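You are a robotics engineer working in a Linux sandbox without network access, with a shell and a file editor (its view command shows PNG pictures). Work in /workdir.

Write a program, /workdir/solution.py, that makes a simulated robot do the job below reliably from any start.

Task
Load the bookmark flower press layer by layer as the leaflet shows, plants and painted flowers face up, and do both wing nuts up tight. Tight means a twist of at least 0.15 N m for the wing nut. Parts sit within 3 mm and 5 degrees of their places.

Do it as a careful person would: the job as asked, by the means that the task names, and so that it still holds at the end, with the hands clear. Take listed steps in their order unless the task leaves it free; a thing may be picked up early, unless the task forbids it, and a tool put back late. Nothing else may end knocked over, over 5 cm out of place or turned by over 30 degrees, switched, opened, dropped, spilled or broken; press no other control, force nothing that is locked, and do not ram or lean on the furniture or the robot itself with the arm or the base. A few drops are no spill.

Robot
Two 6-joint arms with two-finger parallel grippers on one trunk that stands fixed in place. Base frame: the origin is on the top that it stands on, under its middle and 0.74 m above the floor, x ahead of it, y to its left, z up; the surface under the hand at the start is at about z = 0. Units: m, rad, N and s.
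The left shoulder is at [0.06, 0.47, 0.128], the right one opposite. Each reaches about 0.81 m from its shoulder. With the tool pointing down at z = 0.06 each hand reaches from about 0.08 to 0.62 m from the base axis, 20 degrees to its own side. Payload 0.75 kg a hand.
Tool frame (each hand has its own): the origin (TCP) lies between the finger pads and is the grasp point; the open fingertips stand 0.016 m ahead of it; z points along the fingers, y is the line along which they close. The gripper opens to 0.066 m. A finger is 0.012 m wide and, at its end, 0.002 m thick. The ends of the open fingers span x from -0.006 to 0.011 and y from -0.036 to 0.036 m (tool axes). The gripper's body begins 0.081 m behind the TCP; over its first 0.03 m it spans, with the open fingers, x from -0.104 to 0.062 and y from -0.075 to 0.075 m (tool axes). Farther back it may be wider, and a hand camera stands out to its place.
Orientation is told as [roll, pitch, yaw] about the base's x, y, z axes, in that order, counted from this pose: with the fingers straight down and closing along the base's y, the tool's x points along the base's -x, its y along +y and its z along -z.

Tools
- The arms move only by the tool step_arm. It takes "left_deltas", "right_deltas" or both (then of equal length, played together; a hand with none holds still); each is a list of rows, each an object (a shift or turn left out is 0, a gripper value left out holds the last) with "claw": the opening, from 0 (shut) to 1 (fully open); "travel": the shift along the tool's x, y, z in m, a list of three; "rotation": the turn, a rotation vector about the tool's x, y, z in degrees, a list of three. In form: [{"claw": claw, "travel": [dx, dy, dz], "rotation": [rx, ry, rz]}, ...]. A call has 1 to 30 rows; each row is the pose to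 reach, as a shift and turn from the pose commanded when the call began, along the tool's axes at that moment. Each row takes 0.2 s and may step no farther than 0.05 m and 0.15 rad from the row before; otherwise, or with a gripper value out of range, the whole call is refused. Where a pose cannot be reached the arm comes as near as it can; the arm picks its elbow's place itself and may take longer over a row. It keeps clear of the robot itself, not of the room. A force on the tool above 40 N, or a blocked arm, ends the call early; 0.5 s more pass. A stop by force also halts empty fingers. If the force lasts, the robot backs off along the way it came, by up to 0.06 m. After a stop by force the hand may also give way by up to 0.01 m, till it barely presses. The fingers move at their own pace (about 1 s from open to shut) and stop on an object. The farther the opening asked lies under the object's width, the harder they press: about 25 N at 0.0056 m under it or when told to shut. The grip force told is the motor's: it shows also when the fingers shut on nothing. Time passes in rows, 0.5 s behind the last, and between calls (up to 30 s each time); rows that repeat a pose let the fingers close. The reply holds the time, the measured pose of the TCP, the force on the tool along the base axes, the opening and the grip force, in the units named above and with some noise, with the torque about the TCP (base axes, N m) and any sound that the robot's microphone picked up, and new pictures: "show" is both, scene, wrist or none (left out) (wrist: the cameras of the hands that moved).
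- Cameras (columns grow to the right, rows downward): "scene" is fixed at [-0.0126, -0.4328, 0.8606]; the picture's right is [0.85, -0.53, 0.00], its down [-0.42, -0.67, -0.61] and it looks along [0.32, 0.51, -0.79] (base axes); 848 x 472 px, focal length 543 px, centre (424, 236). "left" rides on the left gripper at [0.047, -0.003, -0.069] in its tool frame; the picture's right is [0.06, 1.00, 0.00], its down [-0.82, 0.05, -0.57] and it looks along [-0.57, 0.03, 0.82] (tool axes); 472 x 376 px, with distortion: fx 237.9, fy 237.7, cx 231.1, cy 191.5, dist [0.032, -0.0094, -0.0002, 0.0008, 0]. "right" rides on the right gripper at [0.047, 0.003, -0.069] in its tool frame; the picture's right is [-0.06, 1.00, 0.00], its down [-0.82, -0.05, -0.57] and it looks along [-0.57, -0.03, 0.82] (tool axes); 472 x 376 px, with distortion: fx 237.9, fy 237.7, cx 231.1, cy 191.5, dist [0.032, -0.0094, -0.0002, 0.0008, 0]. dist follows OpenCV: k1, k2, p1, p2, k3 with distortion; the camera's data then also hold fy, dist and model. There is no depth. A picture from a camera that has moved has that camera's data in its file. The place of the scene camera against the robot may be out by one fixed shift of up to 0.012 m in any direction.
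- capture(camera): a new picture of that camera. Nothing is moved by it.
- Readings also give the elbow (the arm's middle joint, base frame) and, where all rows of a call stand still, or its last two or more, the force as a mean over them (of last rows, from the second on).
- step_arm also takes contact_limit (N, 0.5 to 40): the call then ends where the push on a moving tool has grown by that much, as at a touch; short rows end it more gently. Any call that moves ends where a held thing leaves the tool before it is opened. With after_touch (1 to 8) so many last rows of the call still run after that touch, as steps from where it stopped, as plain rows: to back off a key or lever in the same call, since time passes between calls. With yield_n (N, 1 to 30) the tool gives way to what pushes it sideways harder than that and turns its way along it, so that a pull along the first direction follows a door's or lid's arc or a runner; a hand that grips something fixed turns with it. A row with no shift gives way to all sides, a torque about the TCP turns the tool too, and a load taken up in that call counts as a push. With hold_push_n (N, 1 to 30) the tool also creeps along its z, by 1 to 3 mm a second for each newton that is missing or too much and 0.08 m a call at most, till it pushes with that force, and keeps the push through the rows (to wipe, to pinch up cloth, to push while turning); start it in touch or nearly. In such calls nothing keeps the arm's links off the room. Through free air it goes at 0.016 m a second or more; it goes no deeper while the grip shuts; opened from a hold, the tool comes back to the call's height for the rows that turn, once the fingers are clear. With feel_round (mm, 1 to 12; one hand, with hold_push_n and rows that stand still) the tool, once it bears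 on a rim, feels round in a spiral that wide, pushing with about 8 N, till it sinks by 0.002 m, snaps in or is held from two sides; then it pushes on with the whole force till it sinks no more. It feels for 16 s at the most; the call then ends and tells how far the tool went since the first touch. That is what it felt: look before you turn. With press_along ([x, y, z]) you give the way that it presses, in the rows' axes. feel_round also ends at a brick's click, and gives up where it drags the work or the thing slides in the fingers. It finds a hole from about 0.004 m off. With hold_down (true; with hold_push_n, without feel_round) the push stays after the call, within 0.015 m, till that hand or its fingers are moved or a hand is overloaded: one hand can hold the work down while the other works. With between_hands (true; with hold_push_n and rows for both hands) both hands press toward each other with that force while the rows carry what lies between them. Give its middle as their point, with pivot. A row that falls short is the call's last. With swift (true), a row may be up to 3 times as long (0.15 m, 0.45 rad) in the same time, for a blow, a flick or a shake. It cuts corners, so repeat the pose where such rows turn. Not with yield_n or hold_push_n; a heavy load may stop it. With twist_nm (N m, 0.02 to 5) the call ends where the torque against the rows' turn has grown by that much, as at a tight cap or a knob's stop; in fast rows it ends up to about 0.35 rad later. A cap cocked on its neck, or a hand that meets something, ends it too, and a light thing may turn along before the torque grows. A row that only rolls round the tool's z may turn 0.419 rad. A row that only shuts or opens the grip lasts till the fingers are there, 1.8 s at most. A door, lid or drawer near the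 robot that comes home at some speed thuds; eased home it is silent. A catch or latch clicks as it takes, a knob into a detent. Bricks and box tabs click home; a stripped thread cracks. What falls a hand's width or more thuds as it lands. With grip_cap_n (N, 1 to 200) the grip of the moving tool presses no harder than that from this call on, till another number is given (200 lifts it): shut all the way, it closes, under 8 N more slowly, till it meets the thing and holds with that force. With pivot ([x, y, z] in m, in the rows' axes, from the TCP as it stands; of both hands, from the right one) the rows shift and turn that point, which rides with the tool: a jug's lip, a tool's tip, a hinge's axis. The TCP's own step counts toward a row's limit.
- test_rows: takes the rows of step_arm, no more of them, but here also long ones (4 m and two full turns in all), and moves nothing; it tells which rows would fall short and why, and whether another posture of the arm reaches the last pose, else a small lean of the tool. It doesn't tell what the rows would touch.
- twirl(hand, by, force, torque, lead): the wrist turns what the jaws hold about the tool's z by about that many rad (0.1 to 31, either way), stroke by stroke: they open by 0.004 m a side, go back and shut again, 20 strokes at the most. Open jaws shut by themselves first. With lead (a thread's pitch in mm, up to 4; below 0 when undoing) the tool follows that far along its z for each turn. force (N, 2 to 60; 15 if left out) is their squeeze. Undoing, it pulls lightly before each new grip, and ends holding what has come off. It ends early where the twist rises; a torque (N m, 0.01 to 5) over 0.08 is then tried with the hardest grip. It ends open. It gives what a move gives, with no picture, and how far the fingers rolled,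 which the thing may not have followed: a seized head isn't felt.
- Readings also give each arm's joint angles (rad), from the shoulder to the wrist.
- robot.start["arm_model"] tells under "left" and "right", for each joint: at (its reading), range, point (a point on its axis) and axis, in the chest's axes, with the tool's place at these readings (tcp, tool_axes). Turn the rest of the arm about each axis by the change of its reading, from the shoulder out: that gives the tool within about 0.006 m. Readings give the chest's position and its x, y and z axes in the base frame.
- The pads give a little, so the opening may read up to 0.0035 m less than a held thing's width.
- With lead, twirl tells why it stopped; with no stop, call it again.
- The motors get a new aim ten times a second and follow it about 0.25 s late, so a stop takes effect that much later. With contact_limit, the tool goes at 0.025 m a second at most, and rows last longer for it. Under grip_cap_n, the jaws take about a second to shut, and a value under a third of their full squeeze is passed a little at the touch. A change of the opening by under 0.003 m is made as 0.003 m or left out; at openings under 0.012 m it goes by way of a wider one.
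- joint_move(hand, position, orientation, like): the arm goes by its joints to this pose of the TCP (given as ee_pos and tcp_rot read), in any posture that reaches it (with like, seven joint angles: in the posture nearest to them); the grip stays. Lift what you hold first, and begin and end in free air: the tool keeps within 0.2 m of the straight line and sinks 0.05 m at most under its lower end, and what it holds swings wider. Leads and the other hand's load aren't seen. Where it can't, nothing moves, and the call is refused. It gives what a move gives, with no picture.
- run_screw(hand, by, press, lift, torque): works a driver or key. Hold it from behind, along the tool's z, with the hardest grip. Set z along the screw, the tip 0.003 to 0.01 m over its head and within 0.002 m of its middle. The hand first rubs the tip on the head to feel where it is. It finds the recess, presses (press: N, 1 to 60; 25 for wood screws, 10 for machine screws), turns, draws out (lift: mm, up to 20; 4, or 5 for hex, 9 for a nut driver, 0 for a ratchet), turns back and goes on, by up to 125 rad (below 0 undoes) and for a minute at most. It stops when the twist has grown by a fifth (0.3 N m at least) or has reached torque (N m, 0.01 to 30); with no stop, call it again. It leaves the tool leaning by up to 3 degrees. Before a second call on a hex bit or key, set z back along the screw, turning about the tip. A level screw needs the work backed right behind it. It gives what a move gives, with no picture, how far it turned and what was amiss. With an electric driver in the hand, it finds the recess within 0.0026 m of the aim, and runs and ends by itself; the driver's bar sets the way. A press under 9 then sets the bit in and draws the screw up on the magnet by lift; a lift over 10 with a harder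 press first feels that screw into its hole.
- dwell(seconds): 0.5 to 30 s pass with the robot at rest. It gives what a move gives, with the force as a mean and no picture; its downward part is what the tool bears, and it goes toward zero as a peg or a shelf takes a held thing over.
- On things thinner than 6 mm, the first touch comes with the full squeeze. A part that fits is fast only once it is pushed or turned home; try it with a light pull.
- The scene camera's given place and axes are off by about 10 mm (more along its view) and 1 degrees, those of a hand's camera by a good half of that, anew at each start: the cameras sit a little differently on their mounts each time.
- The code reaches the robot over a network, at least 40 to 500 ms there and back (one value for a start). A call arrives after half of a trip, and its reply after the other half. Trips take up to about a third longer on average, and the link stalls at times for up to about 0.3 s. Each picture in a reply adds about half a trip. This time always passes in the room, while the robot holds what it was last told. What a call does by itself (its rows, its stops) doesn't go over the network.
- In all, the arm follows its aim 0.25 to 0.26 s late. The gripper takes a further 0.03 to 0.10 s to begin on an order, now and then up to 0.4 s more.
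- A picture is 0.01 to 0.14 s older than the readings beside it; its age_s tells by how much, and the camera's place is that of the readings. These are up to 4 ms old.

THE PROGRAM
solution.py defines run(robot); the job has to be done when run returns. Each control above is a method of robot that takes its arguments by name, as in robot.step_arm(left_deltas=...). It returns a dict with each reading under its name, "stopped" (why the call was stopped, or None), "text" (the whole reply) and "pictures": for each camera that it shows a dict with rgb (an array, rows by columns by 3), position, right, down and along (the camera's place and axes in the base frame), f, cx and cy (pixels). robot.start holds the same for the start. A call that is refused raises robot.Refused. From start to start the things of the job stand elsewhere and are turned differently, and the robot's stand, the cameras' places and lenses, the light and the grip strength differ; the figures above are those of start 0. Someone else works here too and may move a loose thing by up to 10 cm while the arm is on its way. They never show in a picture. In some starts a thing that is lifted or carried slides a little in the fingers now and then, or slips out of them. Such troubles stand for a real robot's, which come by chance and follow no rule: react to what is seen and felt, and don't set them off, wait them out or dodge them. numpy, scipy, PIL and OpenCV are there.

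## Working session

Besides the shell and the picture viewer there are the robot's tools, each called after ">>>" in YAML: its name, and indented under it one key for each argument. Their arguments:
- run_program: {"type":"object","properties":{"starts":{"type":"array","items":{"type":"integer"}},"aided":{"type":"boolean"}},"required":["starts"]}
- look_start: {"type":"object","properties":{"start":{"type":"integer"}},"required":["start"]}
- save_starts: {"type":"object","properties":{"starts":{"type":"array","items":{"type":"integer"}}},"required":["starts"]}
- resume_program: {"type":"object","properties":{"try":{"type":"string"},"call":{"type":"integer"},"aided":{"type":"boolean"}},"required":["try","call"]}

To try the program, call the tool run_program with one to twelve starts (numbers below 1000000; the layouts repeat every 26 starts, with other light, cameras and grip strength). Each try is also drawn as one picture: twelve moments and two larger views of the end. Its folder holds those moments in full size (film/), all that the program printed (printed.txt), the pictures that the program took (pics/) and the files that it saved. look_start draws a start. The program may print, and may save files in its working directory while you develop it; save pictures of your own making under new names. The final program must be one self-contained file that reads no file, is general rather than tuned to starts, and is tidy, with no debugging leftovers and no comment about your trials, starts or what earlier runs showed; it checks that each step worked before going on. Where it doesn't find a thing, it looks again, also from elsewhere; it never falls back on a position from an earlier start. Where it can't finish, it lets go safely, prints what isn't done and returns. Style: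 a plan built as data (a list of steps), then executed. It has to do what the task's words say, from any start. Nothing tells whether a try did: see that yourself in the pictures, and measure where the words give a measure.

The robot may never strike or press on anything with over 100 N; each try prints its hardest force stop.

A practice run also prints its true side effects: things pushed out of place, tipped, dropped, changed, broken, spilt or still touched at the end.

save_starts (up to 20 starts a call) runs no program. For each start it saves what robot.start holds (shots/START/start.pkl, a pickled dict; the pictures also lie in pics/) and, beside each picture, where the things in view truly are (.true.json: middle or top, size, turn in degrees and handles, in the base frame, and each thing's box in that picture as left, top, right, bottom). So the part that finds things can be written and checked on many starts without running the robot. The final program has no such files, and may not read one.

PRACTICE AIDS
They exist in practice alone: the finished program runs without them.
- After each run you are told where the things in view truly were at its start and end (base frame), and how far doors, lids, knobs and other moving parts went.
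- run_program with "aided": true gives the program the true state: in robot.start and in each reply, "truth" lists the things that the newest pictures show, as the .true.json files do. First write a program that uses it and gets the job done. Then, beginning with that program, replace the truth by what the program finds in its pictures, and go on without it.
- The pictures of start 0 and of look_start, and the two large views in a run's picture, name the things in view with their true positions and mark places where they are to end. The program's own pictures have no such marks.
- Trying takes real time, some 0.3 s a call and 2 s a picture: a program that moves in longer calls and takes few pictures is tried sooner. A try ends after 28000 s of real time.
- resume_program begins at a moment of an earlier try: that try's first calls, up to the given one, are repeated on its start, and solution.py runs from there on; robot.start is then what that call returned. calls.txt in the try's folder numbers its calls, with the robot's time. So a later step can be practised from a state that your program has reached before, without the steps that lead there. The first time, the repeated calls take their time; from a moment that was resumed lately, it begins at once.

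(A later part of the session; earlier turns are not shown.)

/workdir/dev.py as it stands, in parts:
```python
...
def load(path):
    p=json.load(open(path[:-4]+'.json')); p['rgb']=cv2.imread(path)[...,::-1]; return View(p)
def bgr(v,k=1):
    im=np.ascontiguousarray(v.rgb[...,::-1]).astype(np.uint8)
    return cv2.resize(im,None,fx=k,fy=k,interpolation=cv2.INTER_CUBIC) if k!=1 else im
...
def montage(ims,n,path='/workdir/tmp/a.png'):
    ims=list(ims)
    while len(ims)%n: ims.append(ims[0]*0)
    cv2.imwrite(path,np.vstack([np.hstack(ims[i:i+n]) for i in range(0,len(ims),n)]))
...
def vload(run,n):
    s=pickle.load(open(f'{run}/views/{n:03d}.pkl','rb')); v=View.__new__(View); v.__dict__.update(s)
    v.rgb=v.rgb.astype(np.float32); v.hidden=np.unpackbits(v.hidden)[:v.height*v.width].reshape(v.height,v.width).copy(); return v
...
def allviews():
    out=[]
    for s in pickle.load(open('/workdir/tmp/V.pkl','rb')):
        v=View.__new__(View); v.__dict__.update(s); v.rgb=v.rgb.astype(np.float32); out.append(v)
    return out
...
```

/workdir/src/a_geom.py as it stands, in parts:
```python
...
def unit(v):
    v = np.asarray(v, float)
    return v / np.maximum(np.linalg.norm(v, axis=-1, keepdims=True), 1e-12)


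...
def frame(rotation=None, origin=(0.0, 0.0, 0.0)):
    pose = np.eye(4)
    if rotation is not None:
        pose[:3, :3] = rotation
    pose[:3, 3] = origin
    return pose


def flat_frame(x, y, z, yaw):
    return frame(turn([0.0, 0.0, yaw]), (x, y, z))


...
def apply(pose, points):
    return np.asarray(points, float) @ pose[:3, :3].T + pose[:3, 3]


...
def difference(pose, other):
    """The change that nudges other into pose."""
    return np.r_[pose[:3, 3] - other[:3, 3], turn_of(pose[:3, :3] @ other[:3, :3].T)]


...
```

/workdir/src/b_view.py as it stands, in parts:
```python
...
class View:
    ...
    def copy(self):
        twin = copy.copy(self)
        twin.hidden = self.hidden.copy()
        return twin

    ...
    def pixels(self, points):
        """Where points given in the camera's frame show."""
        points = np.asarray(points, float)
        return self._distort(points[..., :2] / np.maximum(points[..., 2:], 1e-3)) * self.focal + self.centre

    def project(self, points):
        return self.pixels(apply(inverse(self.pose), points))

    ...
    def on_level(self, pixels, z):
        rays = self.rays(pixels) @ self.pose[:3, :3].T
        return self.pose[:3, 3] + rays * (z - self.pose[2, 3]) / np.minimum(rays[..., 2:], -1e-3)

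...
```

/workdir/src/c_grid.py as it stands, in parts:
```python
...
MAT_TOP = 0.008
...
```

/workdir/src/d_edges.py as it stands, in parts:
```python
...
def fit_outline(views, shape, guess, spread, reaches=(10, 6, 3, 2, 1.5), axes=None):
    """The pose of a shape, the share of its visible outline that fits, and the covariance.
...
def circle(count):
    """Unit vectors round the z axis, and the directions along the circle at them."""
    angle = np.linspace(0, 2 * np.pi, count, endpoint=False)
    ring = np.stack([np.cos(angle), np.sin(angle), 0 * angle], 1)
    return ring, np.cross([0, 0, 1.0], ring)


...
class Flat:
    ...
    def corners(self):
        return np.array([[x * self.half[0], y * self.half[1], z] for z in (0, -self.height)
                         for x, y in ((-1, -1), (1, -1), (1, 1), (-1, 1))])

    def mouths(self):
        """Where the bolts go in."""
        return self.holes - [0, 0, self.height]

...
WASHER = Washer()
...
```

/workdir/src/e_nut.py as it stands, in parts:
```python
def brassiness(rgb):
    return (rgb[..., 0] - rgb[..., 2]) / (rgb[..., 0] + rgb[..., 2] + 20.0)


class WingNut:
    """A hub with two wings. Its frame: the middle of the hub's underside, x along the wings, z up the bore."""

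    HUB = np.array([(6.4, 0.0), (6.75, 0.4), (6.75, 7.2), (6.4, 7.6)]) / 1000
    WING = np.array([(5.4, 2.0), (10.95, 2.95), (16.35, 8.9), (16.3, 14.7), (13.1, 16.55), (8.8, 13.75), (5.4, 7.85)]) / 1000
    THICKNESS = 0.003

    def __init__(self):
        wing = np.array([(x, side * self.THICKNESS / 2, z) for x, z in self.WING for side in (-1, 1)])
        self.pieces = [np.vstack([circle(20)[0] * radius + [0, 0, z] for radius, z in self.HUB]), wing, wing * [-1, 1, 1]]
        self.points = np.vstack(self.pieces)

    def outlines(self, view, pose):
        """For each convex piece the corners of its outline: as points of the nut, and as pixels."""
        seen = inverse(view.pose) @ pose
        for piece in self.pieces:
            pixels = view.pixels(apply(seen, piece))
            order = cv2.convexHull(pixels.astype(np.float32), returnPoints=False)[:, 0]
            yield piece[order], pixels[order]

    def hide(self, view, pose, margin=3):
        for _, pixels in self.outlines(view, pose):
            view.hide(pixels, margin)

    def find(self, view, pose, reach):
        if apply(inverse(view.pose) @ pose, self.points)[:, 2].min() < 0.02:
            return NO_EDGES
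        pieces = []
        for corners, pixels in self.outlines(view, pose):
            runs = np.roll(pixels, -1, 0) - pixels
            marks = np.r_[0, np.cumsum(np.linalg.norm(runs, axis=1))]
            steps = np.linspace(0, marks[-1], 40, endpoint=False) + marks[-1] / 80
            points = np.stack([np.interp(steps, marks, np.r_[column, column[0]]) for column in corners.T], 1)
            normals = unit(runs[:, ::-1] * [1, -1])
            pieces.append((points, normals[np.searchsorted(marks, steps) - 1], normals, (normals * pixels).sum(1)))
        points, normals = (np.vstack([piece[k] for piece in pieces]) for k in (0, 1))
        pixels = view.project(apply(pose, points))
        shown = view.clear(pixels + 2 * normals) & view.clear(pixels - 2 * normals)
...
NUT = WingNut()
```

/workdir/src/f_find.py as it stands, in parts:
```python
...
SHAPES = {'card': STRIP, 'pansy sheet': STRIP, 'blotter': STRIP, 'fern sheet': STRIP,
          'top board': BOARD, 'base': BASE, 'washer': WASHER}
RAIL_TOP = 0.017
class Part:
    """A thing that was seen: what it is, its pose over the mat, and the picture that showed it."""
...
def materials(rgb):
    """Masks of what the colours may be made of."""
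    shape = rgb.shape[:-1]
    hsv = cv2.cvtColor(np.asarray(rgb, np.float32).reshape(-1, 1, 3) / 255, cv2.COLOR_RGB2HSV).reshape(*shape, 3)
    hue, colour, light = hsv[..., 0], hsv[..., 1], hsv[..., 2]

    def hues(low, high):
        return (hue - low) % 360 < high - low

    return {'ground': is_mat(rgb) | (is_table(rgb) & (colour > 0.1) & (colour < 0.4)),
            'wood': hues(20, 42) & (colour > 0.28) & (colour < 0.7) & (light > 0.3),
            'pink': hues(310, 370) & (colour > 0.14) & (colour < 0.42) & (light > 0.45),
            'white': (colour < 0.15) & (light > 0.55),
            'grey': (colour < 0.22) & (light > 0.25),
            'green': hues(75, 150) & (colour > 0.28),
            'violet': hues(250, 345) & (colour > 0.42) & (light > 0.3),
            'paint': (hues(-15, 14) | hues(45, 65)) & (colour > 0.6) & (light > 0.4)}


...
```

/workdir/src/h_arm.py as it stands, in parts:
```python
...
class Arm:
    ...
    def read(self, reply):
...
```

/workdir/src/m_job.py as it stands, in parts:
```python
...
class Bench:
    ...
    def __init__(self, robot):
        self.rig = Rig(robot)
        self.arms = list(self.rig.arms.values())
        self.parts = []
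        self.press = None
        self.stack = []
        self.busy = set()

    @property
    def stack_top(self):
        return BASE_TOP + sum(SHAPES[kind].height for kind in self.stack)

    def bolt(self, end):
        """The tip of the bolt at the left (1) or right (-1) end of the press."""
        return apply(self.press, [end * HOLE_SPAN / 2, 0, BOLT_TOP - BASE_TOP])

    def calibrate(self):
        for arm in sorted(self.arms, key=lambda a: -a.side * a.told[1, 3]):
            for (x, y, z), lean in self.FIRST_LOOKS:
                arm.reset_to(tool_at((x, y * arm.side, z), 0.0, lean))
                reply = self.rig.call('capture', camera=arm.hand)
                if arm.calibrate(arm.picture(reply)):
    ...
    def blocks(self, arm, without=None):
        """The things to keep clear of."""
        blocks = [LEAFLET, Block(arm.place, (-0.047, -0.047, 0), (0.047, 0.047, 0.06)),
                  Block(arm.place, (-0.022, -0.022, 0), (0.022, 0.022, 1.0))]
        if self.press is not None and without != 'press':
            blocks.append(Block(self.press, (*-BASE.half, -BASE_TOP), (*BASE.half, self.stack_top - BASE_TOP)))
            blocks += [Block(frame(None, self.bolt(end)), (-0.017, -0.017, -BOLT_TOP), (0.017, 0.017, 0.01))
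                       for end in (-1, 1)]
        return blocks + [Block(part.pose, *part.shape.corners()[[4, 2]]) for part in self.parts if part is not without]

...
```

View /workdir/tmp/a.png

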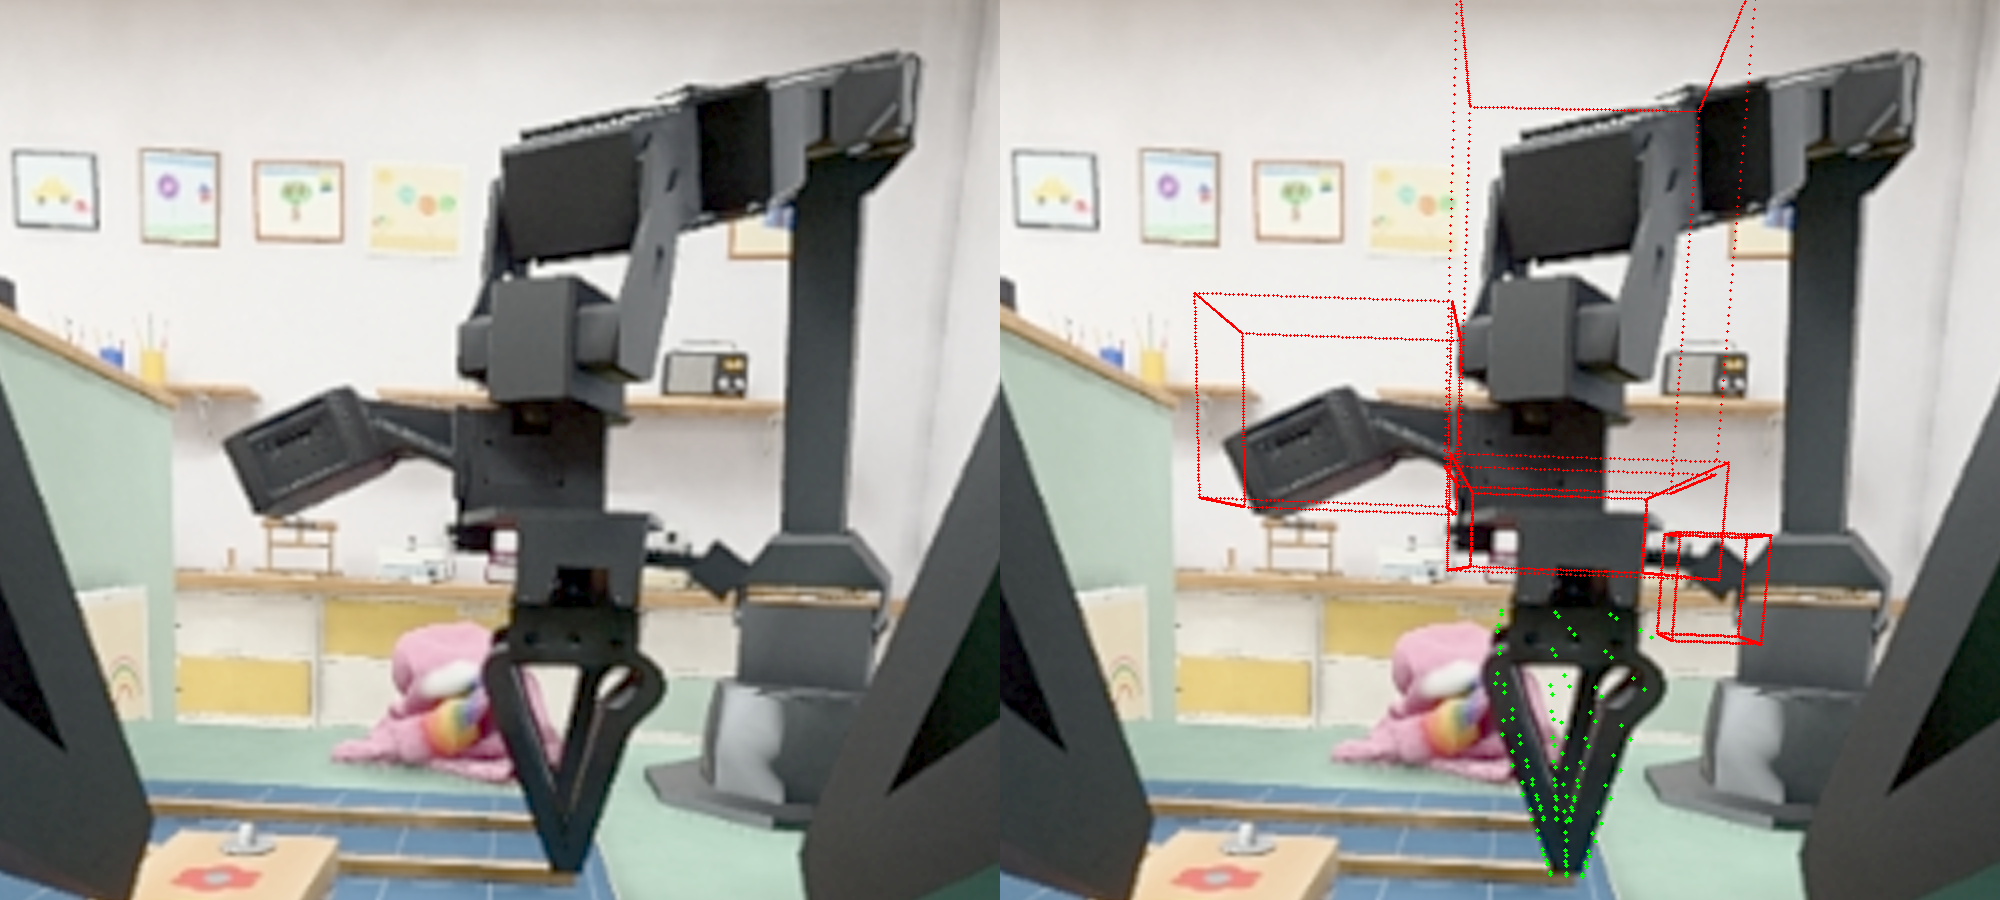

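```bash
cd /workdir && python - <<'E'
s=open('src/e_nut.py').read()
s=s.replace('''        self.points = np.vstack(self.pieces)
''','''        self.points = np.vstack(self.pieces)
        self.box = self.points.min(0), self.points.max(0)
        self.turns = Rotation.random(3000, random_state=0).as_matrix()
        self.widths = np.array([((self.points - self.MIDDLE) @ way.T @ circle(24)[0].T).max(0) for way in self.turns])

    def mouths(self):
        return self.holes

    def guesses(self, view, blob, z, count):
        """Poses at this height in which the nut would be as wide in all directions as a blob of pixels."""
        middle = view.on_level(blob.mean(0), z)
        sight = middle - view.pose[:3, 3]
        across = unit(np.cross(view.pose[:3, 1], sight))
        axes = np.c_[across, np.cross(unit(sight), across), unit(sight)]
        rays = view.rays(blob) @ view.pose[:3, :3].T @ axes
        ring = circle(24)[0]
        errors = (rays / rays[:, 2:] @ ring.T).max(0) * np.linalg.norm(sight) - self.widths
        shifts = errors @ ring / 12
        errors -= shifts @ ring.T + 0.7 * errors.mean(1, keepdims=True)
        misses, poses = errors.std(1), []
        while len(poses) < count and misses.min() < 0.0015:
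            best = misses.argmin()
            poses.append(frame(axes @ self.turns[best], middle + axes @ shifts[best]) @ frame(None, -self.MIDDLE))
            alike = (self.turns * self.turns[best]).sum(1)
            misses[(np.abs(alike[:, 0]) > 0.9) & (alike[:, 2] > 0.9)] = np.inf
        return poses
''')
s=s.replace('''    THICKNESS = 0.003
''','''    THICKNESS = 0.003
    MIDDLE = np.array([0.0, 0.0, 0.008])
    GRIP_HEIGHT = 0.0118
    half, height, holes = np.array([0.00675, 0.01635]), 0.0166, np.zeros((1, 3))
''')
open('src/e_nut.py','w').write(s)
s=open('src/d_edges.py').read()
s=s.replace('''    def mouths(self):
        """Where''','''    @property
    def box(self):
        return np.r_[-self.half, -self.height], np.r_[self.half, 0.0]

    def mouths(self):
        """Where''')
open('src/d_edges.py','w').write(s)
s=open('src/m_job.py').read()
s=s.replace("*part.shape.corners()[[4, 2]]","*part.shape.box")
open('src/m_job.py','w').write(s)
s=open('src/f_find.py').read()
s=s.replace("'washer': WASHER}","'washer': WASHER, 'wing nut': NUT}")
s=s.replace("""            'paint':""","""            'brass': hues(34, 68) & (colour > 0.62) & (light > 0.14),
            'paint':""")
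s+='''

NUT_SPREAD = np.array([0.006, 0.006, 0.006, 0.3, 0.3, 0.3])


def brass_blobs(view):
    """For each patch of brass its pixels: as they are, and with the pale glare that adjoins them."""
    soft = cv2.GaussianBlur(view.rgb, (0, 0), 0.7)
    brass = materials(soft)['brass'] & (view.hidden == 0)
    patches, count = ndimage.label(ndimage.binary_dilation(brass, iterations=2))
    warm, _ = ndimage.label(brass | ((brassiness(soft) > 0.2) & (view.hidden == 0)))
    for number in range(1, count + 1):
        patch = brass & (patches == number)
        if patch.sum() >= 25:
            yield [np.argwhere(mask)[:, ::-1].astype(float) for mask in (patch, np.isin(warm, warm[patch]))]


def fit_nut(views, guesses):
    """The best of the fits from these guesses: the pose and the share of its outline that fits."""
    fits = [fit_outline(views, NUT, guess, NUT_SPREAD, (6, 4, 3, 2, 2))[:2] for guess in guesses]
    return max(fits, key=lambda fit: fit[1], default=(None, 0.0))


def find_nuts(view, z=MAT_TOP + 0.004):
    parts = []
    for blobs in brass_blobs(view):
        if np.linalg.norm(view.on_level(blobs[0].mean(0), z) - view.pose[:3, 3]) < 0.42:
            guesses = [guess for blob in blobs for guess in NUT.guesses(view, blob, z, 4)]
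            pose, share = fit_nut([view], guesses)
            if share > 0.55 and all(np.linalg.norm((pose - other.pose)[:3, 3]) > 0.012 for other in parts):
                parts.append(Part('wing nut', pose, view))
                parts[-1].guesses, parts[-1].share = guesses, share
    return parts
'''
open('src/f_find.py','w').write(s)
E
cat > t1.py <<'E'
from dev import *
import time
run='/workdir/runs/010_start3'
P=pickle.load(open('tmp/nutP2.pkl','rb'))
for i in range(1,17):
    v=vload(run,i); t=time.time(); ps=find_nuts(v); t=time.time()-t
    print(i,'%.2fs'%t)
    for p in ps:
        q=min(P,key=lambda q:np.linalg.norm((q-p.pose)[:3,3]))
        d=min((difference(p.pose@flat_frame(0,0,0,a),q) for a in (0,np.pi)),key=np.linalg.norm)
        print('    %.2f'%p.share,(d[:3]*1e3).round(1),np.degrees(d[3:]).round(0))
E
python t1.py; python - <<'E'
import pickle
V=pickle.load(open('/workdir/tmp/V.pkl','rb')); print(V[0].keys())
E
```

```text
1 0.67s
    0.90 [ 0.1 -0.1 -0.2] [1. 0. 0.]
    0.64 [ 46.6 -46.3  -8.4] [ -31. -108.  -55.]
    0.67 [ 49.4 130.   -1. ] [ -4.  51. 104.]
    0.58 [210.6 138.4  -4.7] [-21. -45.  -9.]
2 0.32s
    0.91 [ 0.1  0.2 -1.2] [ 1.  0. -0.]
3 0.82s
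    1.00 [ 0.1 -0.2 -0.9] [-1.  0. -0.]
    0.63 [151.8   3.2  -8.5] [73. 15. 94.]
    0.59 [ 47.8 -45.1 -11.9] [ 76. -69.  74.]
    0.93 [-0.  -2.7 -1.5] [-0. -0.  0.]
4 0.58s
    0.89 [-0.1 -0.2 -0.5] [ 0. -0. -0.]
5 0.71s
    0.89 [-0.1  0.1  0.1] [0. 0. 0.]
    0.80 [173.6   2.9  -6.1] [-38.   5. -80.]
    0.84 [ 0.6 -4.2 -1.8] [-2.  2. -4.]
6 0.47s
    0.94 [-0.1  0.1  0.3] [0. 0. 0.]
7 0.19s
    0.89 [  0.1   0.6 -10.9] [ 17. -56.  -4.]
8 0.80s
    0.84 [ 0.5  0.  -2.3] [-1. -2.  1.]
    0.61 [30.9 65.  -3.2] [ 89.  40. -53.]
    0.56 [  21.4 -112.1    4.5] [ 59. -30.  29.]
9 0.69s
    0.82 [ 0.1  0.2 -0.5] [ 0. -1. -1.]
    0.86 [ 0.   0.6 -0.4] [-0. -0.  0.]
10 0.47s
    0.82 [-0.  -0.2 -0.5] [-0. -0.  0.]
11 0.30s
    0.92 [-0.   0.1 -0.6] [-1. -4. -0.]
    0.57 [ 1.3 -1.7 -6.8] [-62. -74.  32.]
12 0.85s
    0.98 [ 0.   0.  -0.1] [-0.  0. -0.]
    0.73 [ 1.4  9.4 -4.3] [-46. -10. -31.]
13 1.10s
    0.95 [ 0.3  0.1 -0.5] [-0. -0.  0.]
    0.62 [132.3  25.8   1. ] [ 37.   5. 109.]
14 0.83s
    0.96 [-0.   0.1 -0.1] [-0. -0.  0.]
    0.77 [ 33.4 -41.4  -2.7] [-38.  67. -16.]
    0.73 [  16.6 -123.7   -2.3] [  54.  -63. -100.]
    0.56 [151.5 -63.9  -4.7] [-67.  14. -66.]
15 0.73s
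    0.85 [ 0.4  0.1 -2.2] [ 0. -2.  0.]
16 0.98s
    0.90 [-0.  -0.2 -0.2] [ 0. -0. -0.]
    0.60 [150.  -10.1  -8.4] [ 49. -50. 101.]
    0.56 [40.4 58.7 -2.3] [  -9.    1. -148.]
dict_keys(['rgb', 'height', 'width', 'focal', 'centre', 'dist', 'told', 'pose', 'hidden', 'tag'])
```

```bash
cd /workdir && cat > t1.py <<'E'
from dev import *
import time
run='/workdir/runs/010_start3'
V=allviews()+[vload(run,i) for i in range(1,17)]
out=[]
for k,v in enumerate(V):
    for p in find_nuts(v):
        w=v.copy(); w.hidden[:]=0
        for _,px in NUT.outlines(v,p.pose): cv2.fillPoly(w.hidden,[np.round(px).astype(np.int32)],1)
        m=cv2.erode(w.hidden,np.ones((2,2),np.uint8))>0
        if m.sum()<3: continue
        c=v.rgb[m]; hsv=cv2.cvtColor(c[None]/255,cv2.COLOR_RGB2HSV)[0]
        q=v.project(apply(p.pose,NUT.MIDDLE)); d=np.linalg.norm(p.pose[:3,3]-v.pose[:3,3]); s=d*16
        M=np.array([[s,0,80-s*q[0]],[0,s,70-s*q[1]]])
        im=cv2.warpAffine(bgr(v),M,(160,160),flags=cv2.INTER_CUBIC)
        cv2.putText(im,'%d h%.0f s%.2f'%(k,np.median(hsv[:,0]),np.median(hsv[:,1])),(2,12),0,.45,(255,255,255),1)
        cv2.putText(im,'%.2f d%.0f z%.0f'%(p.share,d*1e3,apply(p.pose,NUT.MIDDLE)[2]*1e3),(2,155),0,.45,(255,255,255),1)
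        out.append((np.median(hsv[:,0]),im))
out.sort(key=lambda o:o[0]); print(len(out))
montage([o[1] for o in out[:120]],12); montage([o[1] for o in out[120:]],12,'tmp/b.png')
E
time python t1.py
```

```text
308
real	1m0.642s
user	1m5.716s
sys	0m0.592s
```

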